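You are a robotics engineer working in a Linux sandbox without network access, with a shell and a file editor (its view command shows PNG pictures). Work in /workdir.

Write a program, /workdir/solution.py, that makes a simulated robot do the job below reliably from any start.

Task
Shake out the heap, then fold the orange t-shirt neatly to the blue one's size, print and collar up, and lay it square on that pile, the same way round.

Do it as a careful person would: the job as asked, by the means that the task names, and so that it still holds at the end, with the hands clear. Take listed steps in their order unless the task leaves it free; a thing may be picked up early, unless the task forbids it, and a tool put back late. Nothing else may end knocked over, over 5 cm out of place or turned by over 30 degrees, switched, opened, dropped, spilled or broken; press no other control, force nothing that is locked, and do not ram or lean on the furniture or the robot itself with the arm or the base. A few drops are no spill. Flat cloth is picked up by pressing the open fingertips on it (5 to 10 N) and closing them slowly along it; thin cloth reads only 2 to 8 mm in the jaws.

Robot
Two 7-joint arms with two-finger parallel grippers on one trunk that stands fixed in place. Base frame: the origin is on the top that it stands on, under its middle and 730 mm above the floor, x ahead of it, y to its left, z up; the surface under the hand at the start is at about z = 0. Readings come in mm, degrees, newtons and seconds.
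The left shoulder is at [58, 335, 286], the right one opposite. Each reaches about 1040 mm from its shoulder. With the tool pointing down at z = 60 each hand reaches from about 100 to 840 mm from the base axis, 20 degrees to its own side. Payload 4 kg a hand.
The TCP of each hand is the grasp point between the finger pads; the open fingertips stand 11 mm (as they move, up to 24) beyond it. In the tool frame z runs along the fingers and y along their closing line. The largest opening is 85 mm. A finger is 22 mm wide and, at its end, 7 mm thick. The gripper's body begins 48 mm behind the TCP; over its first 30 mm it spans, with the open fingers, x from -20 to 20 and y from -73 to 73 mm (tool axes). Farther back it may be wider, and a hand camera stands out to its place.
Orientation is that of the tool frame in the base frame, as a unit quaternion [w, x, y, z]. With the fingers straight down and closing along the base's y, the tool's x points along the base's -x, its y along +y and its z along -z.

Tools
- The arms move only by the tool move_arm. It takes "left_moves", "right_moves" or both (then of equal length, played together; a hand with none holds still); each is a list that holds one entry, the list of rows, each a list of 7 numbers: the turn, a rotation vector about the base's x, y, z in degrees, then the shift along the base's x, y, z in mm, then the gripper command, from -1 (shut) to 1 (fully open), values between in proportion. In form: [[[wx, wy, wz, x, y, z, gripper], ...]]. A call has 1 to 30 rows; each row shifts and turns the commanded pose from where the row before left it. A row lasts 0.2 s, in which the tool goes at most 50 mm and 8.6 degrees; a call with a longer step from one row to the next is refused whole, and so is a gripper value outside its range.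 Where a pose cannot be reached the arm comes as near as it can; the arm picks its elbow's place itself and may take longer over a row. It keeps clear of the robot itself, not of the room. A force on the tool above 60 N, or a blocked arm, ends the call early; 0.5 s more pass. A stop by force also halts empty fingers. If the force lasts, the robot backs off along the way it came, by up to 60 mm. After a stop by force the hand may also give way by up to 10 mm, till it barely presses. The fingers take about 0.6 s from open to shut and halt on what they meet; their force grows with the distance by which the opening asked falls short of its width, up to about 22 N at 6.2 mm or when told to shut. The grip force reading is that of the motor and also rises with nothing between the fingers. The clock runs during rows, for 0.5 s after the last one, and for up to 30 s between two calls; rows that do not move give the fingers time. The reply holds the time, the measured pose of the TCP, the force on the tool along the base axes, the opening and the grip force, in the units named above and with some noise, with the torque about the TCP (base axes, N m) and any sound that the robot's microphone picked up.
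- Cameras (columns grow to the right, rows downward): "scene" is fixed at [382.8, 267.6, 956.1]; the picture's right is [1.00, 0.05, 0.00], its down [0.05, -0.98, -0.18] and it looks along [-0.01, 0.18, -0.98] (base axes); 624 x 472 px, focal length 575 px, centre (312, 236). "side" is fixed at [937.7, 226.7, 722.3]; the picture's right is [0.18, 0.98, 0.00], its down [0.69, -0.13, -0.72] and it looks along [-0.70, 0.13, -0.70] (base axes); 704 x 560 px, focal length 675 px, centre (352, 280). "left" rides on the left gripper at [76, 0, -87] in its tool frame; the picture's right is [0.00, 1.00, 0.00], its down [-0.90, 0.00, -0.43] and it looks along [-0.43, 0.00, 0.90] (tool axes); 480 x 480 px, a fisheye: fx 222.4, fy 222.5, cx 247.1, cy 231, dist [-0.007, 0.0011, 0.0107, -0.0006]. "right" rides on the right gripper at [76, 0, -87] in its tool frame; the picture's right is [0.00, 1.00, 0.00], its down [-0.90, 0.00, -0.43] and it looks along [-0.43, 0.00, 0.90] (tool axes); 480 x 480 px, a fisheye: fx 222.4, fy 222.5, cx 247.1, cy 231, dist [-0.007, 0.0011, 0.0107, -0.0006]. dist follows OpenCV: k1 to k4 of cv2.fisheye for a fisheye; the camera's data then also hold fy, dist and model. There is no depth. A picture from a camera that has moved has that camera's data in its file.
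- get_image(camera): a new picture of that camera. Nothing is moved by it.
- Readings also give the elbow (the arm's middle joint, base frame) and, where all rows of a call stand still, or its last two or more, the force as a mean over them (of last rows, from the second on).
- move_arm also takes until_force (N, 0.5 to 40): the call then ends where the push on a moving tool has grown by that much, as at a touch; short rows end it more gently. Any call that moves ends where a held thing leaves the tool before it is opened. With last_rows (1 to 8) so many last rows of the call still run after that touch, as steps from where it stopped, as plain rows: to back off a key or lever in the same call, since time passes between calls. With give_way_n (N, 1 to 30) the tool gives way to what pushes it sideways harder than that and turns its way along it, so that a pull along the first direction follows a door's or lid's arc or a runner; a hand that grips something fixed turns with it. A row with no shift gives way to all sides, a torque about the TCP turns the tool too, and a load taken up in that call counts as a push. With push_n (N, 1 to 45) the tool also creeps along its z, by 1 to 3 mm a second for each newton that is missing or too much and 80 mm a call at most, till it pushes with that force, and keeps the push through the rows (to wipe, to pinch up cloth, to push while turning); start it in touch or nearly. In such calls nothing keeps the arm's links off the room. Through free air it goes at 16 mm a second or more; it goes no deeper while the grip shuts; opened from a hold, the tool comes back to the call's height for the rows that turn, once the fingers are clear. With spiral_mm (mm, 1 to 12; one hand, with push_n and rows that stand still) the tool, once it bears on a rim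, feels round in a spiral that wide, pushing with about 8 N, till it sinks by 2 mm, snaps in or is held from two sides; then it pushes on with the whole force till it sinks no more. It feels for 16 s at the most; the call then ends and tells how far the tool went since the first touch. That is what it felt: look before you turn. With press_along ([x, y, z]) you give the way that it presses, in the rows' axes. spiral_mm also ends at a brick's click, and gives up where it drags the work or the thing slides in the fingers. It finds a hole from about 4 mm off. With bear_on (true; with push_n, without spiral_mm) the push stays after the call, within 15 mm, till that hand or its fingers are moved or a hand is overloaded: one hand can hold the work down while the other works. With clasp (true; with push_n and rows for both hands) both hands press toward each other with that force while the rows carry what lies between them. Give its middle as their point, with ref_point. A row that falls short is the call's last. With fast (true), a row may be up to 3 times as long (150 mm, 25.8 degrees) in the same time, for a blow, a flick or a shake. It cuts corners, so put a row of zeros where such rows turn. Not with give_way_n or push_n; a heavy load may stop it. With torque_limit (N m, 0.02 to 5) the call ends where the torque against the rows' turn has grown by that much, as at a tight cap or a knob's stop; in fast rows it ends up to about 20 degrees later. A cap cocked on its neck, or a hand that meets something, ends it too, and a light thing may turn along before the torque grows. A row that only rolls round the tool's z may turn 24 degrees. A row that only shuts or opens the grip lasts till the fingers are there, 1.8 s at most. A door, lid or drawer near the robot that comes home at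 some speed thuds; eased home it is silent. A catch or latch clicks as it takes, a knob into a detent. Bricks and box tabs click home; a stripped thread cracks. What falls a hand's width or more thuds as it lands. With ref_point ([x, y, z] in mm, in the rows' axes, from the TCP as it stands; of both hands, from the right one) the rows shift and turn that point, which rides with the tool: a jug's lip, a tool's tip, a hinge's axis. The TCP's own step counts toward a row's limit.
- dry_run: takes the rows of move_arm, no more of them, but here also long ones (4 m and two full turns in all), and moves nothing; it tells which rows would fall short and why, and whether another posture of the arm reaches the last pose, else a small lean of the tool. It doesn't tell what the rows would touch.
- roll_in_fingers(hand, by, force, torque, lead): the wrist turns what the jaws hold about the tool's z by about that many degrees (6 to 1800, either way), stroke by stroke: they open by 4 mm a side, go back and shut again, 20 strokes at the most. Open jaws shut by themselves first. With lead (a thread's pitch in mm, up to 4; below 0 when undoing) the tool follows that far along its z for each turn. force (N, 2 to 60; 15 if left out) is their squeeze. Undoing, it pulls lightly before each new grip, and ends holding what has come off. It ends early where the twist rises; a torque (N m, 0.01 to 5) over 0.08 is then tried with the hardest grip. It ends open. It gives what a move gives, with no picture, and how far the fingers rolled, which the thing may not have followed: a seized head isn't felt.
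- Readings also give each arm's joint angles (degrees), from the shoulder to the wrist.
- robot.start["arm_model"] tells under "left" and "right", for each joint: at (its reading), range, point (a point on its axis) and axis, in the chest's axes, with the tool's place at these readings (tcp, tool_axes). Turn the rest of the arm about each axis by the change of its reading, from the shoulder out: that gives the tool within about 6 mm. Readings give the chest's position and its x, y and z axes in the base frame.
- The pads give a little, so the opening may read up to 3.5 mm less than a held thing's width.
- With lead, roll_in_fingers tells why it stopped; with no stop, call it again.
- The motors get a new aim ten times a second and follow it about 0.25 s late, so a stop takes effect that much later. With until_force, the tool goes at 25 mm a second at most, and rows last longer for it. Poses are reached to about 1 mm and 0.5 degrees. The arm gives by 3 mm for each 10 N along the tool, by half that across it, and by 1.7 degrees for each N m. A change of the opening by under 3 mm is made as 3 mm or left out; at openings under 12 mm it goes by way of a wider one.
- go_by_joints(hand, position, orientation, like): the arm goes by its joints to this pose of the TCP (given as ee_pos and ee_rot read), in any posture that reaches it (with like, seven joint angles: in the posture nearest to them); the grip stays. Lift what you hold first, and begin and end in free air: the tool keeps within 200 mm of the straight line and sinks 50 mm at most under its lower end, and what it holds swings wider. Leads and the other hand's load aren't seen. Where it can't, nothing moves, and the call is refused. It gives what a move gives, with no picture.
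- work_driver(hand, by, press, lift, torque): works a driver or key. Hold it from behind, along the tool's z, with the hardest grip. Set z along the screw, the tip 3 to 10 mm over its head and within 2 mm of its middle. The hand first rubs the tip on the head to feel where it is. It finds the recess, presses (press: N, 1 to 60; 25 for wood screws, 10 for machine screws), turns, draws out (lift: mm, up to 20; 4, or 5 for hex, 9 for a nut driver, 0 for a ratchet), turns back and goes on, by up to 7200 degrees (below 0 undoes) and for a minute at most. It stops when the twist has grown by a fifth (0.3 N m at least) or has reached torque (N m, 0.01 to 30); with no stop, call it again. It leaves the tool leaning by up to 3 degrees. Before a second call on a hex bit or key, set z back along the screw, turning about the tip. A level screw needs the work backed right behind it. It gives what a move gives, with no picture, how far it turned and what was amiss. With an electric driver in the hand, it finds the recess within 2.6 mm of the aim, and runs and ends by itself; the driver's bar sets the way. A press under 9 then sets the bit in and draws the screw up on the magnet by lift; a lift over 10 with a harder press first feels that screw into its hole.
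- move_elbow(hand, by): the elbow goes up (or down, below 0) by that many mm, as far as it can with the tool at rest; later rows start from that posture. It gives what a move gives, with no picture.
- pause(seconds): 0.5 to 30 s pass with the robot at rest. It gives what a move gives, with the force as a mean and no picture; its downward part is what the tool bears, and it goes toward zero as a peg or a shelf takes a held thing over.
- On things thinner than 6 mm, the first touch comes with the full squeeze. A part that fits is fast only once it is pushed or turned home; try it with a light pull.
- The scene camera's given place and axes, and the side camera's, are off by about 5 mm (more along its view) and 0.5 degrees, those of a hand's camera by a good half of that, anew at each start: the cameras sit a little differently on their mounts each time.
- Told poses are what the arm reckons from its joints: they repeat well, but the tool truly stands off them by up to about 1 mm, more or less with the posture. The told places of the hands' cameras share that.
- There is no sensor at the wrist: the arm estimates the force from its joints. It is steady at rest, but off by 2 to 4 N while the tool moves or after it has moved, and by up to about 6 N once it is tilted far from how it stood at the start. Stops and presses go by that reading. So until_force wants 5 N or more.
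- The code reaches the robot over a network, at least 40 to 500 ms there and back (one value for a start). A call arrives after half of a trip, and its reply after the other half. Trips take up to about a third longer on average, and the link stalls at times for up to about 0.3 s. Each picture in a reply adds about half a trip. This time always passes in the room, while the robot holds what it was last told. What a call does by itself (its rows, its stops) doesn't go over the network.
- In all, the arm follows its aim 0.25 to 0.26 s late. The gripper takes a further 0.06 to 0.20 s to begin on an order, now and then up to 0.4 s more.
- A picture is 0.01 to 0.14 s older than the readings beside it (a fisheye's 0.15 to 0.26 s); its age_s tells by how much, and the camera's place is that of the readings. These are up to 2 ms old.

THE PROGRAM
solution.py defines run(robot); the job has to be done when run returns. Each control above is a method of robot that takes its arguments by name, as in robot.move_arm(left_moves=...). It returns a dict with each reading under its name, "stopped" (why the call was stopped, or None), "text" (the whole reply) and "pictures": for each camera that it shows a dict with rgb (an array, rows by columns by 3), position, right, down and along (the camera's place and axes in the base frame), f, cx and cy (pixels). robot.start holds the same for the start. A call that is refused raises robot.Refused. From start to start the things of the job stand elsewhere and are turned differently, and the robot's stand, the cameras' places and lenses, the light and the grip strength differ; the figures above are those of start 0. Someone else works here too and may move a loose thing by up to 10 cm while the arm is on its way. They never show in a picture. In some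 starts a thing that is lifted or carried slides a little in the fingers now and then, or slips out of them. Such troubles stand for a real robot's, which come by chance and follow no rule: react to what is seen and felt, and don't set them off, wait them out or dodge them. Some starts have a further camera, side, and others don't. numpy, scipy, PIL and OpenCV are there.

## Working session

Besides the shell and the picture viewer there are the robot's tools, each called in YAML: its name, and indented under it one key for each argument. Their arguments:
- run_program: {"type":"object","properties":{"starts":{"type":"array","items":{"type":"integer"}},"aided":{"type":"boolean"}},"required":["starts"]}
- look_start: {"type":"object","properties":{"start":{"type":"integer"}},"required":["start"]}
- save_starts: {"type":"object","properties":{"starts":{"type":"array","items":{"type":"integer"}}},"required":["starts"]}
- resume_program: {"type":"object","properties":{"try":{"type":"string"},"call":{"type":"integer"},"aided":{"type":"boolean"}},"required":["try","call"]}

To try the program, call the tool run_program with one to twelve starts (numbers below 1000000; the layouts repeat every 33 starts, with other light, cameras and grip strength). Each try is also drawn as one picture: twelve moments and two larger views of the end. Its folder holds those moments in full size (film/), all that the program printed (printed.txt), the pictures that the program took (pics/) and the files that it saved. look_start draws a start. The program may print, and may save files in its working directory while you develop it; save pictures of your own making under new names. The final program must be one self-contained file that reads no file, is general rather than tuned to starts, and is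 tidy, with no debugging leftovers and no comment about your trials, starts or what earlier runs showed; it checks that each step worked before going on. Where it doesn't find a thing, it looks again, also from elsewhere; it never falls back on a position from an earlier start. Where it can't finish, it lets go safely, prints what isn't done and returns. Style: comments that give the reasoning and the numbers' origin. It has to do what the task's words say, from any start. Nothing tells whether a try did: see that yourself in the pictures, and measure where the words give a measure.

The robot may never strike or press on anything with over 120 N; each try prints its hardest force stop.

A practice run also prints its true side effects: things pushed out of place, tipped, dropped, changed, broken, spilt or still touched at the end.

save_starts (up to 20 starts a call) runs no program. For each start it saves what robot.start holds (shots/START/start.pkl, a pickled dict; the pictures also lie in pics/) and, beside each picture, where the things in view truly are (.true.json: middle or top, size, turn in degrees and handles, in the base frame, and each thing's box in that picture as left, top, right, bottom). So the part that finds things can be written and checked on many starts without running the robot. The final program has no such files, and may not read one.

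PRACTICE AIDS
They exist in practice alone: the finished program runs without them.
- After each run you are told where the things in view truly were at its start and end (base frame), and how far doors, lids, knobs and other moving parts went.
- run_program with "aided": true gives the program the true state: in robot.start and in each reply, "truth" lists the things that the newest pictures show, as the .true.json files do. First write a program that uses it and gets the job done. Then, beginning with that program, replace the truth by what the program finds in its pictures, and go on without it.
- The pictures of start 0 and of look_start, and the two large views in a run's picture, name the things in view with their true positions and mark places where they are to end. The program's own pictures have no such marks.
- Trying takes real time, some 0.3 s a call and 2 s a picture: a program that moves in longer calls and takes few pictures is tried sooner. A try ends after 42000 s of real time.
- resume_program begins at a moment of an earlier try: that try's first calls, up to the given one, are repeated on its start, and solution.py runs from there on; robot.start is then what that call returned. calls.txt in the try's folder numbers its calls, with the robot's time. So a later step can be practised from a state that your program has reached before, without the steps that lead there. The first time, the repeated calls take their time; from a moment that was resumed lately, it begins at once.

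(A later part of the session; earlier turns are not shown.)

```bash
cd /workdir; cat src/c_arms.py
```

```text
# ---------------------------------------------------------------- a model of the arms

# From robot.start["arm_model"]; the shut fingertips stand 24 mm beyond the TCP.
SHOULDERS = np.array([[60.0, 330.0, 286.0], [60.0, -330.0, 286.0]])
UPPER_ARM, FOREARM, TIP = 421.0, 314.0, 24.3
WRIST_TO_TIP = 309.5 + TIP
# The elbow's range keeps the wrist 243 to 735 mm from the shoulder, and the wrist bends
# by 117 degrees at most; these leave a margin.
NEAREST, FARTHEST, MOST_BEND = 275.0, 712.0, 104.0
# Nearer than this to the upright through the shoulder, the wrist makes the elbow swing round.
OVERHEAD = 60.0

# A pose is 7 numbers: the place of the shut fingertips, the bearing of the tool's x
# (the camera's side), the lean of the fingers from straight down as a vector, the opening.
XY, XYZ, Z, HEADING, LEAN, WIDTH = slice(0, 2), slice(0, 3), 2, 3, slice(4, 6), 6
UPRIGHT = np.zeros(2)


def pose(xy, z, heading, lean=UPRIGHT, width=0.0):
    xy = np.asarray(xy, float)
    parts = xy[..., 0], xy[..., 1], z, heading, lean[..., 0], lean[..., 1], width
    return np.stack(np.broadcast_arrays(*parts), -1)


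def altered(q, z=None, width=None, shift=UPRIGHT):
    return pose(q[..., XY] + shift, q[..., Z] if z is None else z, q[..., HEADING], q[..., LEAN],
                q[..., WIDTH] if width is None else width)


def track(*poses):
    """One hand's poses in a row; leading axes number alternatives."""
    return np.stack(np.broadcast_arrays(*poses), -2)


HOVER, TOUCH, SHUT, CARRY = 0, 1, 2, 3  # the steps that a pinching hand's track begins with

# Open jaws stand this wide: enough to gather a grip of cloth, and slim beside the other hand.
JAWS = 45.0
# An idle hand waits ahead of its own shoulder and outward, higher than the hands start.
PARKED = np.array([pose((400, 490), 360, 25, width=JAWS), pose((400, -490), 360, -25, width=JAWS)])


def orientation(q):
    flat = q.reshape(-1, 7)
    lean = Rotation.from_rotvec(np.c_[right_of(flat[:, LEAN]), np.zeros(len(flat))], degrees=True)
    return lean * Rotation.from_euler("xz", np.c_[np.full(len(flat), 180), flat[:, HEADING]], degrees=True)


def finger_axis(q):
    tilt = np.radians(length(q[..., LEAN]))[..., None]
    return np.concatenate([unit(q[..., LEAN]) * np.sin(tilt), -np.cos(tilt)], -1)


def azimuth(hand, xy):
    return bearing(xy - SHOULDERS[hand, XY])


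def angle_between(a, b):
    return np.degrees(np.arccos(dot(unit(a), unit(b)).clip(-1, 1)))


def raised_elbow(hand, wrist):
    line = wrist - SHOULDERS[hand]
    span = length(line).clip(150, UPPER_ARM + FOREARM - 1)[..., None]
    line = unit(line)
    along = (span ** 2 + UPPER_ARM ** 2 - FOREARM ** 2) / (2 * span)
    up = unit([0, 0, 1] - line * line[..., 2:])
    return SHOULDERS[hand] + along * line + np.sqrt(UPPER_ARM ** 2 - along ** 2) * up


def within_reach(hand, q, line=None):
    """The pose with the fingers leant, along a line if given, just so far that elbow and wrist stay in range."""
    q = q.copy()
    outward = unit(q[..., XY] - SHOULDERS[hand, XY])
    line = outward if line is None else line * np.sign(dot(line, outward))[..., None]
    for _ in range(8):
        fingers = finger_axis(q)
        wrist = q[..., XYZ] - WRIST_TO_TIP * fingers
        span = length(wrist - SHOULDERS[hand])
        bend = angle_between(wrist - raised_elbow(hand, wrist), fingers)
        ahead = dot(wrist[..., XY] - SHOULDERS[hand, XY], outward)
        easing = np.minimum(0.6 * (bend - MOST_BEND), np.degrees((ahead - OVERHEAD) / WRIST_TO_TIP)).clip(0)
        more = np.degrees((span - span.clip(NEAREST, FARTHEST)) / WRIST_TO_TIP) + easing
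        q[..., LEAN] += line * more.clip(-12, 12)[..., None]
    return q


def posture(hand, q):
    """Tool axes, wrist and elbow of an arm that holds its elbow up."""
    axes = orientation(q).as_matrix().reshape(q.shape[:-1] + (3, 3))
    wrist = q[..., XYZ] - WRIST_TO_TIP * axes[..., 2]
    return axes, wrist, raised_elbow(hand, wrist)


# An arm as a chain of balls: four on the upper arm, two on the forearm, then those of the hand as
# (x, y and z from the wrist, share of the opening added to y, radius): its body, two cameras, two fingers.
HAND_BALLS = np.array([(0, 0, 0, 0, 58), (0, 0, 80, 0, 48), (0, 0, 160, 0, 48), (0, 0, 220, 0, 42),
                       (76, 0, 222, 0, 28), (-50, 0, 150, 0, 35)]
                      + [(0, side * y, z, side * share, radius) for side in (1, -1)
                         for y, z, share, radius in ((42, 238, 0.06, 25), (15, 281, 0.5, 19), (1, 322, 0.5, 12))])
BALL_RADII = np.r_[55, 55, 55, 65, 50, 50, HAND_BALLS[:, 4]]
UPPER, LOWER, HAND = slice(0, 3), slice(3, None), slice(7, None)
# The two arms' columns and the camera post between them.
FIXED_BALLS = np.array([[x, y, z, 50] for x, y, _ in SHOULDERS for z in range(30, 300, 64)]
                       + [[0, 0, 30, 48]] + [[0, 0, z, 28] for z in range(90, 900, 60)], float)


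def shortening(width):
    """The fingers swing on links of 57 mm, so open ones end higher than shut ones."""
    return 57 - np.sqrt(57 ** 2 - (width / 2 - 5.5) ** 2)


def balls(hand, axes, wrist, elbow, width):
    shoulder = SHOULDERS[hand]
    arm = np.stack([shoulder + (elbow - shoulder) * k for k in (0.25, 0.5, 0.75, 1)]
                   + [elbow + (wrist - elbow) * k for k in (1 / 3, 2 / 3)], -2)
    share, width = HAND_BALLS[:, 3], width[..., None]
    parts = HAND_BALLS[:, XYZ] + np.stack([0 * share * width, share * width, -2 * np.abs(share) * shortening(width)], -1)
    return np.concatenate([arm, wrist[..., None, :] + parts @ np.swapaxes(axes, -1, -2)], -2).astype(np.float32)


def gap(a, radii_a, b, radii_b):
    b = b.astype(np.float32)
    squared = dot(a, a)[..., :, None] + dot(b, b)[..., None, :] - 2 * a @ np.swapaxes(b, -1, -2)
    return (np.sqrt(np.abs(squared)) - np.add.outer(radii_a, radii_b).astype(np.float32)).min((-1, -2))


def clearance(body, obstacles):
    """The gap between an arm's balls and things given as (map of the distance from it, its height)."""
    return np.min([np.full(body.shape[:-1], 999.0)] + [
        np.hypot(lookup(distance, body[..., XY]).clip(0), (body[..., Z] - top).clip(0)) - BALL_RADII
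        for distance, top in obstacles], (0, -1))


MOST_STRAIN = 12


def strain(plans, obstacles):
    """How awkward plans [..., hand, step, pose] are: under 1 is easy, over MOST_STRAIN is not tried."""
    between = [plans[..., :-1, :] + np.diff(plans, axis=-2) * k for k in (1 / 3, 2 / 3)]
    plans = np.concatenate([plans] + between, -2)
    cost, bodies = 0, []
    for hand in (0, 1):
        asked = plans[..., hand, :, :]
        q = within_reach(hand, asked)
        axes, wrist, elbow = posture(hand, q)
        body = balls(hand, axes, wrist, elbow, q[..., WIDTH])
        span = length(wrist - SHOULDERS[hand])
        bend = angle_between(wrist - elbow, axes[..., 2])
        ahead = dot(wrist[..., XY] - SHOULDERS[hand, XY], toward(azimuth(hand, q[..., XY])))
        hinge = np.cross(axes[..., 2], wrist - elbow)
        roll = q[..., HEADING] - azimuth(hand, q[..., XY])
        roll += wrap(np.degrees(np.arctan2(-dot(hinge, axes[..., 0]), dot(hinge, axes[..., 1]))) - roll)
        # Leant along their closing line, open fingers don't both reach the table.
        pinching = (q[..., Z] < 8) * (q[..., WIDTH] > 40)
        uneven = np.abs(dot(q[..., LEAN] - asked[..., LEAN], axes[..., XY, 1])) * pinching
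        lean = length(q[..., LEAN])
        cost = (cost + excess(span, FARTHEST + 3, 5) + excess(-span, 3 - NEAREST, 8) + excess(OVERHEAD - ahead, -50, 20)
                + excess(bend, MOST_BEND + 1, 3) + excess(-bend, -22, 14)  # a straight wrist is singular
                + excess(np.abs(roll), 145, 8) + excess(np.abs(roll), 60, 300)  # joint 7 ends at 175
                + excess(lean, 0, 35) + excess(lean * pinching, 20, 6) + excess(uneven, 0, 1.5)
                + excess(-gap(body[..., LOWER, :], BALL_RADII[LOWER], FIXED_BALLS[:, XYZ], FIXED_BALLS[:, 3]), -40, 7.5)
                + excess(-gap(body[..., HAND, :], BALL_RADII[HAND], body[..., UPPER, :], BALL_RADII[UPPER]), -30, 11)
                + excess(-clearance(body, obstacles), -8, 2.3))
        bodies.append(body)
    cost = cost + excess(-gap(bodies[0], BALL_RADII, bodies[1], BALL_RADII), -70, 15)
    return 0.85 * cost.max(-1) + 0.15 * cost.mean(-1)


def both(hand, own, other):
    """Plans from the track of one hand and that of the other."""
    pair = np.broadcast_arrays(own, other)
    return np.stack(pair[::-1] if hand else pair, -3)


def either_way(first, second):
    """Plans with each hand on either track."""
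    return np.stack([both(0, first, second), both(1, first, second)])


def alone(own):
    """Plans with either hand on the track and the other one parked."""
    return np.stack([both(hand, own, PARKED[1 - hand]) for hand in (0, 1)])


def pinching_hands(plans):
    """Which hands of plans [..., hand, step, pose] begin by coming down on the cloth."""
    return plans[..., HOVER, Z] - plans[..., :SHUT, Z].min(-1) > 50


def wrist_choices(plans):
    """Four versions of each plan, and which of them are distinct.

    The jaws work the same half a turn on, so a pinching hand has a choice of its two mildest rolls.
    Where it has to lean, it does so about its closing line, so that both fingers touch down.
    """
    plans, free = plans.copy(), pinching_hands(plans)
    flips = np.zeros((2,) + plans.shape)
    for hand in (0, 1):
        own = plans[..., hand, :, :][free[..., hand]]
        if len(own):
            touch = own[:, TOUCH]
            lean = within_reach(hand, touch, toward(touch[:, HEADING]))[:, LEAN] - touch[:, LEAN]
            lean = unit(lean) * length(lean).clip(0, 45)[:, None]
            own[:, :CARRY, LEAN] += lean[:, None]
            own[:, :CARRY, Z] += corner_drop(lean)[:, None]
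            roll = own[..., HEADING] - azimuth(hand, own[..., XY])
            middle = (roll.max(-1) + roll.min(-1))[:, None] / 2
            own[..., HEADING] += wrap(middle, 180) - middle
            plans[..., hand, :, :][free[..., hand]] = own
            flips[hand][..., hand, :, HEADING][free[..., hand]] = -np.copysign(180, wrap(middle, 180))
    return (np.stack([plans, plans + flips[0], plans + flips[1], plans + flips[0] + flips[1]]),
            np.stack([np.ones_like(free[..., 0]), free[..., 0], free[..., 1], free.all(-1)]))


def corner_drop(lean):
    """How much lower than its middle a leant fingertip's corner is; the tip's flat is 14 mm wide."""
    return 7 * np.radians(length(lean))


# ---------------------------------------------------------------- moving

TRAVEL = 85  # mm a row for empty hands in free air


class Arms:
    """Turns poses into rows and keeps track of what was last commanded."""

    def __init__(self, robot):
        self.robot = robot
        self.reading = robot.start
        self.obstacles = []
        self.aim = np.array([self.measured(hand) for hand in (0, 1)])

    def read(self, hand, name):
        return np.array(self.reading[f"{HANDS[hand]}_{name}"], float)

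    def joint_sense(self, hand):
        """The arms are mirrored: joints 1 and 7 of the left one count clockwise."""
        return 1 if hand else -1

    def measured(self, hand):
        turn = Rotation.from_quat(np.roll(self.read(hand, "ee_rot"), -1))
        axis = turn.apply([0, 0, 1])
        tip = self.read(hand, "ee_pos") + TIP * axis
        lean = unit(axis[XY]) * angle_between(axis, np.array([0, 0, -1.0]))
        upright = Rotation.from_rotvec([*right_of(-lean), 0], degrees=True) * turn
        about = azimuth(hand, tip[XY]) + self.joint_sense(hand) * self.read(hand, "joint angles")[6]
        heading = about + wrap(bearing(upright.apply([1, 0, 0])) - about)
        return pose(tip[XY], tip[Z], heading, lean, min(self.read(hand, "opening"), 85.0))

    def body(self, hand):
        q = self.measured(hand)
        return balls(hand, *posture(hand, q)[:2], self.read(hand, "elbow"), q[WIDTH])

    def approaches(self, goals):
        """Ways from here to goals [..., hand, pose]: straight, and with empty hands swinging apart to turn."""
        here = np.broadcast_to(self.aim, goals.shape)
        halfway = (here + goals) / 2
        apart = pose((goals[..., XY] + PARKED[:, XY]) / 2, PARKED[:, Z], goals[..., HEADING], goals[..., LEAN], goals[..., WIDTH])
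        return np.stack([track(here, via, goals) for via in (halfway, np.where(here[..., [WIDTH]] > 0, apart, halfway))])

    def rated(self, plans, from_here=False):
        """Plans [..., hand, step, pose] with the best rolls of the wrists, and their strain."""
        def rate(some):
            cost = strain(some, self.obstacles)
            fair = cost < 4 * MOST_STRAIN
            if from_here and fair.any():
                cost[fair] = np.maximum(cost[fair], strain(self.approaches(some[fair, :, 0]), self.obstacles).min(0))
            return cost

        choices, distinct = wrist_choices(plans)
        tried = choices[distinct]
        cost = np.full(distinct.shape, np.inf)
        cost[distinct] = np.concatenate([rate(tried[k:k + 100]) for k in range(0, len(tried), 100)])
        return np.take_along_axis(choices, cost.argmin(0)[None, ..., None, None, None], 0)[0], cost.min(0)

    def approach(self, plan):
        """The plan with the easier way to its first step put before it."""
        ways = self.approaches(plan[:, 0])
        return np.concatenate([ways[(strain(ways, self.obstacles) + (0, 1)).argmin()][:, 1:2], plan], 1)

    def easiest(self, plans, extra=0.0, limit=MOST_STRAIN):
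        """The safe plan with the least strain plus extra cost, and its index."""
        plans, cost = self.rated(plans, from_here=True)
        # A posture that is awkward already must not keep the arms from leaving it.
        limit = max(limit, strain(track(self.aim), self.obstacles) + 4)
        if cost.min() > limit:
            raise NoRoom("the arms have no room for the next step")
        best = np.unravel_index(np.where(cost > limit, np.inf, cost + extra).argmin(), cost.shape)
        return plans[best], best

    def holds(self, hand):
        """Empty jaws shut to 0.0 mm; a single layer of the shirt reads over 1 mm."""
        return self.aim[hand, WIDTH] == 0 and self.read(hand, "opening") > 0.6

    def steps(self, start, goal, stride, turn):
        """Poses [step, hand] from start to goal, at most a stride and a turn apart."""
        def at(shares):
            line = start + (goal - start) * shares[:, None, None]
            return np.stack([within_reach(hand, line[:, hand]) for hand in (0, 1)], 1)

        shares = np.linspace(0, 1, 61)
        change = np.diff(at(shares), axis=0)
        swing = np.hypot(change[..., HEADING], length(change[..., LEAN]))
        effort = np.r_[0, np.cumsum(np.maximum(length(change[..., XYZ]) / stride, swing / turn).max(1) + 1e-9)]
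        count = max(1, int(np.ceil(effort[-1] - 1e-3)))
        return at(np.interp(np.linspace(0, effort[-1], count + 1)[1:], effort, shares))

    def follow(self, plan, stride=48, fast=False, **options):
        """Move through plan [hand, step, pose]; stride is in mm a row, one value or one a step."""
        poses = [self.aim]
        goals = np.swapaxes(plan, 0, 1)
        for start, goal, pace in zip([self.aim, *goals], goals, np.broadcast_to(stride, len(goals))):
            poses.extend(self.steps(start, goal, pace, 13 if fast else 7.8))
        for hand, way in enumerate(np.swapaxes(poses, 0, 1)):
            gaps = clearance(balls(hand, *posture(hand, way), way[:, WIDTH]), self.obstacles)
            if gaps.min() < min(gaps[0], 0) - 3:
                raise NoRoom("something stands in the hands' way")
        rows, ends = [], []
        for before, after in zip(poses, poses[1:]):
            turn = (orientation(after) * orientation(before).inv()).as_rotvec(degrees=True)
            shift = (after - before)[:, XYZ] - TIP * (finger_axis(after) - finger_axis(before))
            size = max(length(turn).max() / 8.5, length(shift).max() / 49.5) / (3 if fast else 1)
            parts = int(size) + 1
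            grip = 5 * np.rint(after[:, WIDTH] / 5) / 42.5 - 1  # the jaws don't follow steps under 3 mm
            rows += [np.c_[turn / parts, shift / parts, grip]] * parts
            ends += [before + (after - before) * (k + 1) / parts for k in range(parts)]
        for first in range(0, len(rows), 30):
            part = np.array(rows[first:first + 30])
            try:
                self.reading = self.robot.move_arm(left_moves=[part[:, 0].tolist()], right_moves=[part[:, 1].tolist()],
                                                   fast=fast, **options)
            except self.robot.Refused as refusal:
                raise NoRoom(f"the robot refused a move ({refusal})") from refusal
            self.aim = ends[first + len(part) - 1].copy()
            # A pressed hand gives 3 mm for 10 N, so 20 mm off means that the rows weren't played.
            missed = max(length(self.measured(hand)[XYZ] - self.aim[hand, XYZ]) for hand in (0, 1)) > 20
            if self.reading["stopped"] or missed or "out of reach" in self.reading["text"]:
                for hand in (0, 1):
                    self.aim[hand, :WIDTH] = self.measured(hand)[:WIDTH]
                if self.reading["stopped"] or missed or first + 30 < len(rows):
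                    return False
        return True

    def must_follow(self, plan, stride=48, fast=False):
        if not self.follow(plan, stride, fast):
            raise Setback(f"a move ended early ({self.reading['stopped'] or 'out of reach'})")

    def twisted(self, hand):
        """How far the joints along the upper arm and the forearm have wound up."""
        joints = np.abs(self.read(hand, "joint angles"))
        return max(joints[2], joints[4] - 30)

    def settle(self, hand, q):
        """Rolling the wrist makes the elbow drift sideways; take up a pose the way strain() expects it."""
        q = within_reach(hand, q)
        axes, wrist, elbow = posture(hand, q)
        if max(length(self.read(hand, "elbow") - elbow), length((self.aim[hand] - q)[XYZ]), self.twisted(hand)) < 45:
            return
        ahead = azimuth(hand, wrist[XY])
        upper, sense = elbow - SHOULDERS[hand], self.joint_sense(hand)
        like = [sense * ahead, np.degrees(np.arctan2(upper[XY] @ toward(ahead), upper[Z])), 0,
                angle_between(upper, wrist - elbow), 0, angle_between(wrist - elbow, axes[:, 2]),
                sense * (q[HEADING] - ahead)]
        try:
            self.reading = self.robot.go_by_joints(
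                hand=HANDS[hand], position=(q[XYZ] - TIP * axes[:, 2]).tolist(),
                orientation=np.roll(orientation(q).as_quat()[0], 1).tolist(), like=[float(a) for a in like])
        except self.robot.Refused:
            return
        self.aim[hand, :WIDTH] = self.measured(hand)[:WIDTH]
```

```bash
cd /workdir; cat src/b_vision.py src/d_scene.py
```

```text
# ---------------------------------------------------------------- seeing

class View:
    """A hand camera's picture, sorted by colour and laid onto level planes."""

    def __init__(self, picture, obstacles=()):
        self.camera, self.pixels = picture, {}
        rgb = cv2.GaussianBlur(np.asarray(picture["rgb"], np.float32), (0, 0), 0.8) + 3
        # Colour ratios don't change with shade; taken against the wood's, nor with the light.
        red = np.log(rgb[..., 0] / rgb[..., 1])
        warm = np.log(rgb[..., 0] / rgb[..., 2])
        rows, columns = np.indices(red.shape)
        # The lens's circle, without the part that shows the hand's own fingers.
        clear = np.hypot(columns - picture["cx"], rows - picture["cy"]) < 1.06 * picture["f"]
        clear &= rows - picture["cy"] < np.where(np.abs(columns - picture["cx"]) < 125, 15, 60)
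        clear = clear.astype(np.uint8)
        for *centre, radius in obstacles:
            rim, ahead = self.project(centre + radius * unit(np.array(list(itertools.product((-1, 0, 1), repeat=3)))))
            if ahead.any():
                cv2.fillConvexPoly(clear, np.rint(hull(rim)).astype(np.int32), 0)
        woody = (clear > 0) & (red > 0.12) & (red < 0.46) & (warm - red > 0.24)
        wood_red, wood_warm = (np.median(red[woody]), np.median(warm[woody])) if woody.sum() > 2000 else (0.28, 0.75)
        red, warm = red - wood_red, warm - wood_warm
        # Against the wood the shirt is 0.35 redder, the floor 0.5 and the blue shirt 1.2 colder.
        # In blue light the ironing board's cover is over twice as bright, the floor about as bright.
        pale = np.log(rgb[..., 2] / np.median(rgb[woody if woody.any() else ~woody, 2])) - 0.5
        self.layers = {"clear": clear - 0.5, "pale": pale, "orange": red - 0.17, "blue": -0.68 - warm,
                       "wood": np.minimum(0.11 - np.abs(red - 0.02), 0.24 - np.abs(warm))}

    def project(self, points):
        """Pixels of points in the fisheye picture, and whether they lie in its field."""
        camera = self.camera
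        ray = points - np.asarray(camera["position"])
        x, y, z = (ray @ np.asarray(camera[axis]) for axis in ("right", "down", "along"))
        off_axis = np.hypot(x, y) + 1e-9
        angle = np.arctan2(off_axis, z)
        scale = angle * np.polyval([*camera["dist"][::-1], 1], np.minimum(angle, 1.3) ** 2) / off_axis
        return np.stack([camera["cx"] + camera["f"] * scale * x, camera["cy"] + camera["fy"] * scale * y], -1), angle < 1.3

    def laid(self, z, *images):
        if z not in self.pixels:
            self.pixels[z] = self.project(np.dstack([MAP_XY, np.full(MAP_XY.shape[:2], z)]))[0].astype(np.float32)
        return [cv2.remap(image.astype(np.float32), self.pixels[z], None, cv2.INTER_LINEAR, borderValue=-1)
                for image in images]

    def shows(self, colour, z):
        """Maps of where the plane at height z has that colour, and of where it is seen at all."""
        score, clear = self.laid(z, self.layers[colour], self.layers["clear"])
        return (score > 0) & (clear > 0), clear > 0


def agreed(views, colour, z, within):
    """The patch of that colour at height z on which the views agree.

    Their borders are averaged where they differ by no more than the cameras'
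    mounting error (4 mm each). A larger difference is the parallax of something
    higher, and there the innermost border is the true one.
    """
    depths = []
    for view in views:
        mask, seen = view.shows(colour, z)
        patch = closed(main_patch(closed(opened(mask, 6), 10), within), 26)
        patch = ndimage.binary_fill_holes(patch)
        depth = np.where(patch, depth_inside(patch | ~seen), depth_inside(patch))
        depths.append(np.ma.array(depth, mask=~(seen | patch)))
    depths = np.ma.stack(depths)
    return main_patch(np.minimum(depths.mean(0), depths.min(0) + 4).filled(-1) > 0, within)


def print_on(views, colour, z, patch):
    """The print is what lacks the cloth's colour well inside its outline."""
    inner = depth_inside(patch) > 14
    return max((inner & seen & ~mask for mask, seen in (view.shows(colour, z) for view in views)), key=area)


def seen_whole(views, z, patch):
    seen = np.any([view.shows("clear", z)[1] for view in views], 0)
    return (lookup(depth_inside(seen), outline(patch)) > 5).mean() > 0.95


class Box:
    """The rectangle of a folded shirt; its axis points from the fold to the collar."""

    def __init__(self, mask, collar_way):
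        self.mask, self.print_at = mask, None
        rim = outline(mask)
        sides = toward(cv2.minAreaRect(rim.astype(np.float32))[2] + np.arange(0, 360, 90))
        self.axis = sides[np.argmax(sides @ collar_way)]
        self.centre = MAP_XY[mask].mean(0)
        # The two long sides give the direction better than the rounded corners do.
        for _ in range(3):
            s, t = local(rim, self.centre, self.axis).T
            middle = np.abs(t) < 0.32 * np.ptp(t)
            (slope_a, left), (slope_b, right) = (siegelslopes(s[middle & side], t[middle & side]) for side in (s < 0, s > 0))
            fold = np.median(t[(t < 0) & (np.abs(s) < 0.4 * (right - left))])
            collar = np.percentile(t, 97)
            self.centre = placed([(left + right) / 2, (fold + collar) / 2], self.centre, self.axis)
            self.axis = unit(placed([(slope_a + slope_b) / 2, 1], 0, self.axis))
        self.size = np.array([right - left, collar - fold]) + CELL
        self.sticks_out = (np.abs(local(rim, self.centre, self.axis)) - self.size / 2).max()
        self.fullness = area(mask) / self.size.prod()

    def point(self, across, along):
        """A point in shares of the size, from -0.5 to 0.5."""
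        return placed(self.size * (across, along), self.centre, self.axis)

    def section(self, along):
        """The middle and the width of the cloth at that share of the length."""
        s, t = local(MAP_XY[self.mask], self.point(0, along), self.axis).T
        left, right = np.percentile(s[np.abs(t) < 12], (0.5, 99.5))
        return placed(((left + right) / 2, 0), self.point(0, along), self.axis), right - left + CELL

    def shape(self):
        return self.size * [(-.5, -.5), (.5, -.5), (.5, .5), (-.5, .5)]

    def corners(self):
        return placed(self.shape(), self.centre, self.axis)


# The pile is two folded shirts of 21 mm each.
PILE_TOP = 42.0


def find_folded(views, colour, z, mask):
    """A folded shirt that shows its print, which lies in the half away from the collar."""
    if area(mask) < 150 ** 2 or not seen_whole(views, z, mask):
        return None
    marks = print_on(views, colour, z, mask)
    if not 500 < area(marks) < 12000:  # the whole print covers about 6000 mm2
        return None
    box = Box(mask, unit(MAP_XY[mask].mean(0) - MAP_XY[marks].mean(0)))
    box.print_at = MAP_XY[marks].mean(0)
    centred = abs(local(box.print_at, box.centre, box.axis)[0]) < 22
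    return box if centred and 0.85 < box.fullness < 1.1 else None


# Half the outline of the shirt lying flat, as (across, along) from the middle of its hem,
# measured in the hand cameras' pictures.
HEM_CORNER, ARMPIT, CUFF_LOW, CUFF_TOP = (158, 0), (158, 250), (205, 250), (246, 330)
SHOULDER, COLLAR_END, NAPE = (155, 386), (50, 433), (0, 424)
HALF_SHIRT = np.array([HEM_CORNER, ARMPIT, CUFF_LOW, CUFF_TOP, SHOULDER, COLLAR_END], float)
SHIRT = np.vstack([HALF_SHIRT, [NAPE], HALF_SHIRT[::-1] * (-1, 1)])
SHIRT_RIM = resampled(SHIRT, 8)
ON_BODY = np.abs(SHIRT_RIM[:, 0]) <= ARMPIT[0]
SHIRT_LENGTH = COLLAR_END[1]


def matched(origin, axis, tree, weights=1.0, rounds=15):
    """Move the shirt's outline rigidly onto the nearest points of a seen outline."""
    for reach in np.geomspace(40, 8, rounds):
        distance, nearest = tree.query(placed(SHIRT_RIM, origin, axis))
        trust = weights / (1 + (distance / reach) ** 2)
        model_mean, seen_mean = (np.average(p, 0, trust) for p in (SHIRT_RIM, tree.data[nearest]))
        model, seen = SHIRT_RIM - model_mean, tree.data[nearest] - seen_mean
        axis = unit(trust @ (model[:, 1:] * seen - model[:, :1] * right_of(seen)))
        origin = seen_mean - placed(model_mean, 0, axis)
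    return origin, axis


class Cloth:
    """What is seen of the orange shirt."""

    def __init__(self, views, mask, z):
        self.mask = mask
        self.rim = resampled(outline(mask), 3)
        self.tree = cKDTree(self.rim)
        self.depth = depth_inside(mask)
        self.centre = MAP_XY[mask].mean(0)
        self.print_up = area(print_on(views, "orange", z, mask)) > 300
        middle = SHIRT_RIM.mean(0)
        fits = [matched(self.centre - placed(middle, 0, axis), axis, self.tree) for axis in toward(np.arange(0, 360, 30))]
        shapes = [filled(placed(SHIRT, *fit)) for fit in fits]
        overlaps = [(shape & mask).sum() / (shape | mask).sum() for shape in shapes]
        self.overlap = max(overlaps)
        self.origin, self.axis = matched(*fits[np.argmax(overlaps)], self.tree, ON_BODY)

    def flat(self):
        """The body lies open. A cuff may be turned over, as long as it stays outside the side fold."""
        missing = -lookup(self.depth, placed(SHIRT_RIM[ON_BODY], self.origin, self.axis))
        across = local(self.rim, self.origin, self.axis)[:, 0]
        return (self.overlap > 0.85 and missing.max() < 22 and missing.mean() < 8
                and min(across.max(), -across.min()) > ARMPIT[0] + 20)

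    def tips(self):
        """Corners of the outline, their outward directions and the share of cloth round them."""
        corners = cv2.approxPolyDP(hull(self.rim).astype(np.float32), 6, True)[:, 0].astype(float)
        cells = MAP_XY[self.mask]
        near = [cells[length(cells - corner) < 45] for corner in corners]
        outward = unit(corners - [part.mean(0) for part in near])
        bluntness = np.array([len(part) for part in near]) * CELL ** 2 / (np.pi * 45 ** 2)
        return corners, outward, bluntness

    def hems(self):
        """Straight edges of the hem's length between two square corners, as (corners, inward)."""
        if self.flat():
            return [(placed([HEM_CORNER, np.negative(HEM_CORNER)], self.origin, self.axis), self.axis)]
        corners, _, _ = self.tips()
        found = []
        for a, b in itertools.permutations(corners, 2):
            half, middle, inward = length(b - a) / 2, (a + b) / 2, -right_of(unit(b - a))
            if not (0.83 < half / HEM_CORNER[0] < 1.03 and lookup(self.depth, middle + 40 * inward) > 15
                    and ((self.rim - middle) @ inward).max() > ARMPIT[1]):
                continue
            edge = [(s, 0) for s in np.linspace(-half, half, 12)]
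            sides = [(s, t) for s in (-half, half) for t in (15, 30, 45, 60, 75, 90)]
            error = np.sqrt(np.mean(lookup(self.depth, placed(edge + sides, middle, inward)) ** 2))
            if error < 17:
                found.append((error, np.array([a, b]), inward))
        return [hem[1:] for hem in sorted(found, key=lambda hem: hem[0])]


# ---------------------------------------------------------------- knowing the table

# From this height a hand camera takes in the whole flat shirt, at 2 mm a pixel.
EYE_HEIGHT = 490.0
# The middle of what both arms reach, then places round it to look at for what is missing.
MIDDLE = np.array([380.0, 0.0])
ELSEWHERE = np.array([MIDDLE, (400, 400), (450, -350), (650, 0), (200, 0)])
CLOTH_EDGE = 4.0  # the height of the shirt's outline where it lies on the table
# The ironing board's top is 131 mm above the table's; what stands on it begins 115 mm in and is 281 high.
BOARD_TOP, IRON_INSET, IRON_TOP = 131.0, 115.0, 281.0


class Scene:
    """What the hand cameras have shown so far of the table and the pile."""

    def __init__(self, robot, arms):
        self.robot, self.arms = robot, arms
        self.votes, self.pale_votes = np.zeros((2, *MAP_XY.shape[:2]), int)
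        self.table = self.blue = np.zeros(MAP_XY.shape[:2], bool)
        self.edge = self.things = self.lane = self.air = self.pile = None
        self.pile_sizes = []

    def photograph(self, hands):
        bodies = [np.c_[self.arms.body(hand), BALL_RADII + 10] for hand in (0, 1)]
        views = []
        for hand in hands:
            picture = self.robot.get_image(camera=HANDS[hand])["pictures"][HANDS[hand]]
            views.append(View(picture, np.vstack([bodies[1 - hand], bodies[hand][:2], FIXED_BALLS])))
        self.add_to_maps(views)
        return views

    def add_to_maps(self, views):
        bare = False
        for view in views:
            wood, seen = view.shows("wood", 0)
            self.votes += 2 * wood.astype(int) - (seen & ~view.shows("orange", 0)[0])
            bare = bare | opened(wood, 16)  # the blurred edges of the print have the wood's colour too
            pale, seen = view.shows("pale", BOARD_TOP)
            self.pale_votes += 3 * pale.astype(int) - seen
        # The table top is convex, so the hull of its wood also spans what lies on it.
        wood = main_patch(opened(self.votes > 0, 24), length(MAP_XY - MIDDLE) < 400)
        if wood.any():
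            self.table = filled(hull(outline(wood)))
        blue = agreed(views, "blue", PILE_TOP - 6, self.table)  # its round edge is widest under the top
        self.blue = opened(self.table & (blue | self.blue & ~bare), 40)
        self.pile = find_folded(views, "blue", PILE_TOP - 6, filled(hull(outline(blue)))) if blue.any() else None
        if self.pile:
            self.pile_sizes.append(self.pile.size + 12)  # the last 6 mm of that edge are too dark to show their colour
            self.pile.size = np.median(self.pile_sizes, 0)
        self.map_obstacles()

    def map_obstacles(self):
        """The ironing board stands right at that edge of the table beyond which it is pale."""
        board = np.full(MAP_XY.shape[:2], 999.0)
        if self.table.any():
            corners = cv2.approxPolyDP(hull(outline(self.table)).astype(np.float32), 8, True)[:, 0]
            for a, b in zip(corners, np.roll(corners, -1, 0)):
                out = right_of(unit(b - a))
                beyond = filled(np.array([a + 30 * out, b + 30 * out, b + 130 * out, a + 130 * out]))
                if length(b - a) > 300 and self.pale_votes[beyond].sum() > 0:
                    board = np.minimum(board, (a - MAP_XY) @ out)
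        # The margins are the maps' error; under the blue shirt the green one sticks out by up to 10 mm.
        self.arms.obstacles = [(board - 6, BOARD_TOP + 10), (board + IRON_INSET - 20, IRON_TOP + 10),
                               (-depth_inside(self.blue) - 8, PILE_TOP - 6)]
        columns = np.min([length(MAP_XY - ball[XY]) - ball[3] for ball in FIXED_BALLS if ball[Z] < 50], 0)
        self.air = np.minimum(board, columns + 20)
        # Cloth may lap over the table's edge or the pile a little, but never over the robot's columns.
        self.edge, self.things = depth_inside(self.table), np.minimum(3 * (columns - 10), -depth_inside(self.blue))
        # Sliding cloth pushes what it meets, but is stiff enough to stand out over the edge.
        self.lane = np.minimum(self.edge + 60, self.things)

    def look(self, target, hands=(0, 1)):
        """Photograph a place from as nearly above it as the arms allow."""
        offsets = np.vstack([[0, 0], *(radius * toward(np.arange(0, 360, 30)) for radius in (150, 280))])
        lean = -unit(offsets) * np.degrees(np.arctan(length(offsets) / EYE_HEIGHT))[:, None]
        stands, slants = [q[None] for q in self.arms.aim], [np.zeros(1)] * 2
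        for hand in hands:
            q = pose(target + offsets, EYE_HEIGHT, azimuth(hand, target + offsets), lean, JAWS)
            q[:, XYZ] += orientation(q).apply([-76, 0, 87 + TIP])  # from the camera to the fingertips
            stands[hand], slants[hand] = q, (length(offsets) / 280) ** 2
        plan, _ = self.arms.easiest(both(0, stands[0][:, None, None], stands[1][None, :, None]), np.add.outer(*slants))
        self.arms.follow(self.arms.approach(plan), TRAVEL, fast=True)
        for hand in hands:
            if not self.arms.reading["stopped"]:
                self.arms.settle(hand, plan[hand, -1])
        return self.photograph(hands)

    def survey(self):
        """Map the table round the robot; returns roughly where the orange shirt lies."""
        views = self.photograph((0, 1))
        views += self.look(MIDDLE)
        masks = [agreed([view], "orange", CLOTH_EDGE, self.table) for view in views]
        mask = max(masks, key=area)
        return MAP_XY[mask].mean(0) if mask.any() else MIDDLE

    def find_orange(self, near, z):
        """Views that show the whole orange shirt, and its patch."""
        for target in [near, *ELSEWHERE]:
            for _ in range(2):
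                views = self.look(target)
                mask = agreed(views, "orange", z, self.table)
                if area(mask) < 80 ** 2:
                    break
                if seen_whole(views, z, mask):
                    return views, mask
                target = MAP_XY[mask].mean(0)
        raise Stuck("the orange t-shirt is nowhere to be seen on the table")

    def find_cloth(self, near):
        return Cloth(*self.find_orange(near, CLOTH_EDGE), CLOTH_EDGE)

    def find_pile(self):
        for target in [MIDDLE, *ELSEWHERE]:
            self.look(0.8 * MAP_XY[self.blue].mean(0) + 0.2 * target if self.blue.any() else target)
            if self.pile:
                return self.pile
        raise Stuck("the folded blue t-shirt is nowhere to be seen")

    def crowding(self, points, margin=20):
        """A cost for points [..., point, xy] that come close to the table's edge or to a thing on it."""
        lack = np.maximum(margin - lookup(self.edge, points), np.maximum(margin, -10) - lookup(self.things, points))
        return excess(lack, 0, 8).max(-1)

    def room_along(self, shape, routes):
        """The least room round a shape that slides along routes [route, step, (x, y, bearing)]."""
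        shares = np.linspace(0, 1, 13)[:, None, None, None]
        stands = (routes[:, :-1] + shares * np.diff(routes, axis=1))[..., None, :]
        return lookup(self.lane, placed(shape, stands[..., XY], toward(stands[..., 2]))).min((0, 2, 3))

    def least_room(self, shape, start):
        """The room that a sliding shape has to keep, unless it has less to begin with."""
        return min(22, lookup(self.lane, placed(shape, start[XY], toward(start[2]))).min() - 5)

    def routes(self, shape, start, goals, costs):
        """Free routes on which a shape slides from start to one of the goals, each (x, y, bearing), and their costs.

        A route may also end at its corner, since one hand can't always go the whole way.
        """
        least = self.least_room(shape, start)
        best = np.argsort(costs + 1e6 * (self.room_along(shape, track(goals, goals)) <= least))[:12]
        goals, costs = np.tile(goals[best], (2, 1)), np.tile(costs[best], 2)
        goals[:, 2] = start[2] + (goals[:, 2] - start[2]) % 360 - np.repeat((0, 360), len(best))
        detours = np.vstack([[0, 0], *(radius * toward(np.arange(0, 360, 45)) for radius in (60, 130, 220))])
        corners = np.array([start + (goals - start) * (along, along, turned) + [*detour, 0]
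                            for detour, along, turned in itertools.product(detours, (0, 0.5), (0, 0.5, 1))])
        routes = track(start, corners, goals).reshape(-1, 3, 3)
        legs = length(np.diff(routes, axis=1) / (100, 100, 30))
        room = self.room_along(shape, routes)
        costs = np.tile(costs, len(corners)) + legs.sum(1) + excess(50 - room, 0, 10)
        free = np.flatnonzero(room > least)
        if not len(free):
            raise NoRoom("there is no free way to slide the shirt")
        best = free[costs[free].argsort()[:300]]
        return np.concatenate([routes[best], routes[best][:, [0, 1, 1]]]), np.r_[costs[best], costs[best] + 8 + legs[best, 1]]

    def snagging(self, left, right):
        """A cost for cloth that hangs between points [..., step, xy] and comes near the board or a column."""
        points = left[..., None, :] + (right - left)[..., None, :] * np.linspace(0, 1, 9)[:, None]
        return excess(25 - lookup(self.air, points), 0, 12).max((-1, -2))

    def sites(self, shape, count, margin=20):
        """The roomiest places for a shape near the arms' middle, as origins and axes."""
        grid = MIDDLE + np.array(list(itertools.product(range(-240, 241, 15), range(-360, 361, 15))))
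        found = []
        for axis in toward(np.arange(0, 360, 15)):
            origins = grid - placed(np.mean(shape, 0), 0, axis)
            cost = self.crowding(placed(shape, origins[:, None], axis), margin) + (length(grid - MIDDLE) / 200) ** 2
            for _ in range(count):
                best = cost.argmin()
                found.append([*origins[best], *axis, cost[best]])
                cost[length(grid - grid[best]) < 40] = np.inf
        found = np.array(found)
        found = found[found[:, 4] <= max(found[:, 4].min() + 30, np.sort(found[:, 4])[len(found) // 4])]
        return found[:, :2], found[:, 2:4]

    def good_sites(self, shape, margin, cost_at, origins, axes):
        """Origins and axes for a shape round those where cost_at(origins, axes) is least, and how crowded they are.

        Room is scarce, so the best of a coarse set of sites are shifted and turned a little, again and again.
        """
        nudges = np.array([(0, 0, 0), *np.eye(3), *-np.eye(3), *itertools.product((-0.7, 0.7), repeat=3)])
        for step in (36, 20, 10, None):
            crowding = self.crowding(placed(shape, origins[:, None], axes[:, None]), margin)
            if step is None:
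                return origins, axes, crowding
            cost, best = cost_at(origins, axes) + crowding, []
            for _ in range(6):  # the best, but not all alike
                best.append(cost.argmin())
                cost[length(origins - origins[best[-1]]) + 3 * angle_between(axes, axes[best[-1]]) < 2 * step] = np.inf
            origins = (origins[best, None] + step * nudges[:, XY]).reshape(-1, 2)
            axes = toward((bearing(axes[best, None]) + step / 4 * nudges[:, 2]).ravel())

    def best_site(self, shape, margin, plans_at):
        """The best plan that lays out a shape, and its axis; plans_at gives plans [choice, site] and extra costs."""
        def brushing(origins, axes):
            """Cloth never trails quite as planned, and what brushes along the pile turns the top shirt."""
            return excess(45 - lookup(self.things, placed(shape, origins[:, None], axes[:, None])).clip(0), 0, 22).max(-1)

        def cost_at(origins, axes):
            plans, extra = plans_at(origins, axes)
            cost = self.arms.rated(plans)[1]
            return (cost + extra + 100 * excess(cost, MOST_STRAIN - 2, 1)).min(0) + brushing(origins, axes)

        origins, axes, crowding = self.good_sites(shape, margin, cost_at, *self.sites(shape, 8, margin))
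        plans, extra = plans_at(origins, axes)
        plan, (_, site) = self.arms.easiest(plans, extra + crowding + brushing(origins, axes))
        return plan, axes[site]
```

```bash
cd /workdir; ls; ls dev | tr '\n' ' '; cat dev/sf.py; cat dev/tail.py dev/exp.py dev/variants.py; grep -n "def cross_fold_plans" -A14 dev/src_006/*.py | head -60
```

```text
build.sh
dev
pics
runs
shots
solution.py
src
start0
base0.py base1.py base2.py bl.py cache.py cache_006.pkl cache_007.pkl cache_008.pkl cr.py cuffs.py e1.py e2.py ed.py exp.py exp2.py exp_008.py fin.py fit.py flats.py fm.py geo.py hist.py hs.pkl hs.py hs2.py kin.py lay.py layouts.pkl lg.sh lib.py looks.py m.png m1.png mk.sh mock.py mont.py o1.png o1.py o2.py o3.py o4.py ov0.png ov1.png overview.py p1.py pc.py pick.py pk.py pl.py prof.py rel.py res.py res2.py res3.py rp.py seq.py sf.py show.py sn.py sn2.py src_006 src_007 src_008 src_009 src_010 src_011 src_012 src_013 src_014 st.py t1.py t10.py t11.py t12.py t2.py t3.py t4.py t5.py t6.py t7.py t8.py t9.py tail.py tc.py top.py tr.pkl tr.py tz.py v8.py v9.py variants.py why.py wy.py xf.py z.py # sf.py run... : side folds: edges (left,right) of the cloth at along 40,130,220,310,370 after each fold, in the true body frame
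import sys,glob,re,pickle,numpy as np
from seq import *
ims=[];R=[]
for run in sys.argv[1:]:
  for d in sorted(glob.glob(f'../runs/{run}_start*')):
    log=open(d+'/log.txt').read();v=eval(log.split('\n')[0][8:])
    for m in re.finditer(r'plan fold \[',log):
        a=log[:m.start()];i=[x.start() for x in re.finditer(r'\ncloth \d+ .* flat True',a)][-1];a=a[i:]
        n0=int(re.match(r'\ncloth (\d+)',a)[1]);fs=[f for f in sorted(glob.glob(d+'/look_*.pkl')) if n0<=int(f[-7:-4])<=int(re.findall(r'box (\d+)',a)[0])]
        ev=[(int(x[1]),x[0]) for x in re.findall(r'plan (fold_side \S+|make_room).*\n(\d+) ',a)]
        o=ax=None;out=[];last=None
        for k,f in enumerate(fs):
            n=int(f[-7:-4]);e=[x[1] for x in ev if (last or 0)<x[0]<n];last=n
            if k and not e: continue
            D=load(f);mk=L.agreed(D['V'],'orange',8 if k else 4,D['table'])
            if not k: c=L.Cloth(D['V'],mk,4);o,ax=c.origin,c.axis;nk0=L.local(np.array(D['T']['neck'][:2]),o,ax)
            elif e[-1]=='make_room': out.append('slid');o=None;continue
            if o is None: continue
            q=L.local(L.MAP_XY[mk],o,ax);nk=L.local(np.array(D['T']['neck'][:2]),o,ax)-nk0
            E=[np.percentile(q[np.abs(q[:,1]-t)<8,0],(0.5,99.5)) for t in (40,130,220,310,370)]
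            out.append('%s L%s R%s nk%+.0f'%(e[-1][10:] if e else 'flat',str([int(-x[0]) for x in E]).replace(' ',''),str([int(x[1]) for x in E]).replace(' ',''),nk[0]))
        print(d.split('start')[1],v.get('SIDE_WIDTH',35),re.findall(r'box \d+ \S+ \S+ (\S+)',a)[0],*out,sep=' | ')


# ======================= development only =======================
import os, sys, time, pickle, traceback
class Halt(BaseException): pass
def say(*a):
    with open('log.txt','a') as f: print(*a,file=f)
def ints(x): return str(np.rint(np.asarray(x,float)).astype(int).tolist()).replace(' ','')
class Spy:
    def __init__(s,r,cap):
        s.r=r;s.Refused=r.Refused;s.t0=time.time();s.cap=cap;s.n=0;s.T=s.B=None;s.t=0
        s.start=r.start if 'left_ee_pos' in r.start else r.pause(seconds=0.5)
    def note(s,tag,r):
        s.n+=1
        for t in r.get('truth') or []:
            if 'orange' in t['name']:s.T=t
            if 'blue t' in t['name']:s.B=t
        if 'time' not in r:return r
        s.t=r['time'];st=[f.name for f in traceback.extract_stack() if f.name not in('note','follow','must_follow','move_arm','w')]
        say(s.n,'.'.join(st[-2:]),tag,'t',r['time'],'real %.0f'%(time.time()-s.t0),*['| %s z%.1f F%s w%s'%(ints(r[h+'_ee_pos'][:2]),r[h+'_ee_pos'][2],ints(r[h+'_ft_force']),r[h+'_opening']) for h in HANDS],(r['stopped'] or '')[:110])
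        say('    #q',*[ints(r[h+'_joint angles']) for h in HANDS])
        for l in r['text'].split('\n'):
            if l and not l.startswith(('time','left_','right_','chest','left joints','right joints','stopped')): say('    !',l[:220])
        if s.T: say('    #T',ints(s.T['own_corners']),ints(s.T['neck']),{k:v for k,v in s.T.items() if k not in('own_corners','neck','name','box','corners','centre')})
        if time.time()-s.t0>s.cap: raise Halt()
        return r
    def move_arm(s,**k): return s.note('[%d]'%len(k['left_moves'][0]),s.r.move_arm(**k))
    def pause(s,**k): return s.note('',s.r.pause(**k))
    def get_image(s,**k): return s.note('',s.r.get_image(**k))
    def go_by_joints(s,**k):
        try: return s.note(k['hand']+ints(k['like']),s.r.go_by_joints(**k))
        except s.Refused as e: say('    ! refused',str(e)[:200]);raise
def hook(owner,name,after=None,before=None):
    f=getattr(owner,name)
    def w(*a,**k):
        if before: before(*a,**k)
        r=f(*a,**k)
        if after: after(r,*a,**k)
        return r
    setattr(owner,name,w)
def why(a,plans,k):
    P=a.rated(plans[k][None],True)[0][0];P=np.concatenate([a.aim[:,None],P],1);n=P.shape[1];t=np.arange(0,n-.99,1/3)
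    Q=np.stack([[np.interp(t,range(n),P[h,:,j]) for j in range(7)] for h in(0,1)]).transpose(0,2,1);B=[];o={}
    for h in(0,1):
        q=within_reach(h,Q[h]);ax,w,e=posture(h,q);b=balls(h,ax,w,e,q[:,6]);B.append(b);sp=length(w-SHOULDERS[h]);be=angle_between(w-e,ax[...,2]);hi=np.cross(ax[...,2],w-e)
        ro=q[:,3]-azimuth(h,q[:,:2]);ro+=wrap(np.degrees(np.arctan2(-dot(hi,ax[...,0]),dot(hi,ax[...,1])))-ro);pi=(q[:,2]<8)*(q[:,6]>40);le=length(q[:,LEAN])
        for nm,v in dict(far=excess(sp,FARTHEST+3,5),near=excess(-sp,3-NEAREST,8),bend=excess(be,MOST_BEND+1,3),straight=excess(-be,-22,14),roll=excess(abs(ro),145,8),lean=excess(le,0,35)+excess(le*pi,20,6),uneven=excess(abs(dot(q[:,LEAN]-Q[h][:,LEAN],ax[:,XY,1]))*pi,0,1.5),
            fixed=excess(-gap(b[:,LOWER],BALL_RADII[LOWER],FIXED_BALLS[:,XYZ],FIXED_BALLS[:,3]),-40,9),own=excess(-gap(b[:,HAND],BALL_RADII[HAND],b[:,UPPER],BALL_RADII[UPPER]),-30,11),obst=excess(-clearance(b,a.obstacles),-8,2.3)).items():o['LR'[h]+nm]=v
    o['arms']=excess(-gap(B[0],BALL_RADII,B[1],BALL_RADII),-70,15)
    say('   why',*['%s %.0f@%.1f'%(k,v.max(),t[v.argmax()]-1) for k,v in o.items() if v.max()>1.5])
_run=run
def run(robot):
    G=globals();n=int(os.getcwd().split('start')[-1].split('_')[0]) if 'start' in os.getcwd() else 0
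    v=VARIANTS.get(n,{});G.update(v);say('variant',v);spy=Spy(robot,CAP);e=Arms.easiest
    def easy(a,plans,extra=0.,*more):
        who=[f.name for f in traceback.extract_stack() if f.name not in('easy','best_site','make_fold','w','slide','tow')][-1];c=a.rated(plans,True)[1] if who!='look' or MOCK else 0
        try:r=e(a,plans,extra,*more)
        except NoRoom: say('plan',who,'- NO%.0f'%np.min(c));why(a,plans,np.unravel_index(c.argmin(),c.shape)) if MOCK else 0;raise
        if who!='look' or MOCK: say('plan',who,ints(r[1]),'%.0f/%.0f'%(c[r[1]],(c+extra)[r[1]]))
        if MOCK and c[r[1]]>4: why(a,plans,r[1])
        return r
    Arms.easiest=easy;MOCK='mock' in os.getcwd()
    def shot(views,sc,*a,**k):
        pickle.dump(dict(views=[(v.camera,v.layers['clear']>0) for v in views],T=spy.T,B=spy.B,table=np.packbits(sc.table),t=spy.t),open('look_%03d.pkl'%spy.n,'wb'))
        if sc.pile and spy.B: say('pile',spy.n,ints(sc.pile.size),'off',ints(local(sc.pile.centre,np.array(spy.B['centre'][:2]),toward(spy.B['yaw']+90))),'%.1f'%wrap(bearing(sc.pile.axis)-spy.B['yaw']-90))
    hook(Scene,'photograph',shot)
    def room(j,cloth,plans,*a):
        c=j.arms.rated(plans)[1];k=np.unravel_index(c.argmin(),c.shape);say('room: strain %.0f cramped %.0f key %.0f'%(c[k],j.cramped(plans)[k],j.arms.rated(plans[...,KEY_STEPS,:])[1].min()));why(j.arms,plans,k)
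    hook(Job,'make_room',before=room)
    hook(Cloth,'__init__',lambda r,c,*a:say('cloth',spy.n,'overlap %.3f'%c.overlap,'flat',c.flat(),'up',c.print_up,ints(c.origin),ints(bearing(c.axis)),'hems',len(c.hems())))
    hook(Box,'__init__',lambda r,b,*a:sys._getframe(3).f_code.co_name!='photograph' and say('box',spy.n,ints(b.centre),ints(bearing(b.axis)),ints(b.size),'out %.0f full %.2f'%(b.sticks_out,b.fullness)))
    hook(Setback,'__init__',lambda r,s,*a:say('SETBACK',*a))
    hook(Job,'misfit',lambda r,j,b:say('RESULT misfit %.0f off'%r,ints(local(b.centre,j.pile.centre,j.pile.axis)),'turn %.0f'%wrap(bearing(b.axis)-bearing(j.pile.axis)),ints(b.size),'out %.0f full %.2f'%(b.sticks_out,b.fullness),'print %.0f'%((b.point(0,.5)-b.print_at)@b.axis)))
    def snap(*a,**k):
        for c in('side','scene'):
            try: spy.get_image(camera=c)
            except robot.Refused: pass
    if SNAP:
        late=lambda *a,**k:any(f.name in('stack',) for f in traceback.extract_stack()) and snap()
        hook(Job,'carry',late);hook(Job,'pinch',late);hook(Job,'release',late);hook(Job,'fold',snap)
    try:_run(spy)
    except Halt: say('HALT')
    except Exception: say(traceback.format_exc())
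    say('END t',spy.t,spy.T,spy.B)


# ======================= experiments (development only) =======================
FORCE=0
_cs=Job.check_stack
def check_stack(self):
    global FORCE
    _cs(self);say('CHECK passed')
    if FORCE:
        FORCE-=1;raise Setback('forced')
Job.check_stack=check_stack
CAP=9000;SNAP=False
VARIANTS={274:{},288:dict(SIDE_WIDTH=50),285:dict(FORCE=1,SIDE_WIDTH=50),294:dict(FORCE=1,ARC=115),292:{},277:dict(SIDE_WIDTH=50,ARC=115),275:dict(SIDE_WIDTH=50),
283:dict(FORCE=1,SIDE_WIDTH=50,ARC=115),271:dict(FORCE=1),290:dict(FORCE=1),270:dict(SIDE_WIDTH=50),281:dict(ARC=115)}
```

```bash
cd /workdir; ls runs 2>/dev/null | head -30; for r in 012 013 014; do echo == $r; cat runs/$r*/*/printed.txt 2>/dev/null | grep -o "Starting over: .*" | cut -c1-70 | sort | uniq -c | sort -rn; done; cat dev/lg.sh
```

```text
003_start5
004_start14
004_start18
004_start21
004_start5
005_start14
005_start16
005_start18
005_start21
005_start38
005_start42
005_start47
005_start49
005_start5
005_start51
005_start54
005_start9
006_start66
006_start68
006_start69
006_start77
006_start80
006_start83
006_start88
006_start89
006_start91
006_start92
006_start95
006_start97
007_start100
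== 012
== 013
== 014
# lg.sh run start from to
awk -v a=$3 -v b=$4 '/^[0-9]+ /{n=$1} n>=a&&n<=b' /workdir/runs/$1_start$2/log.txt | grep -v "${5:-#}\|stops so far\|^plan look\|^pile" | sed 's/ real [0-9]*//; s/ cpu.*//; s/the force on the tool//' | cut -c1-170
```

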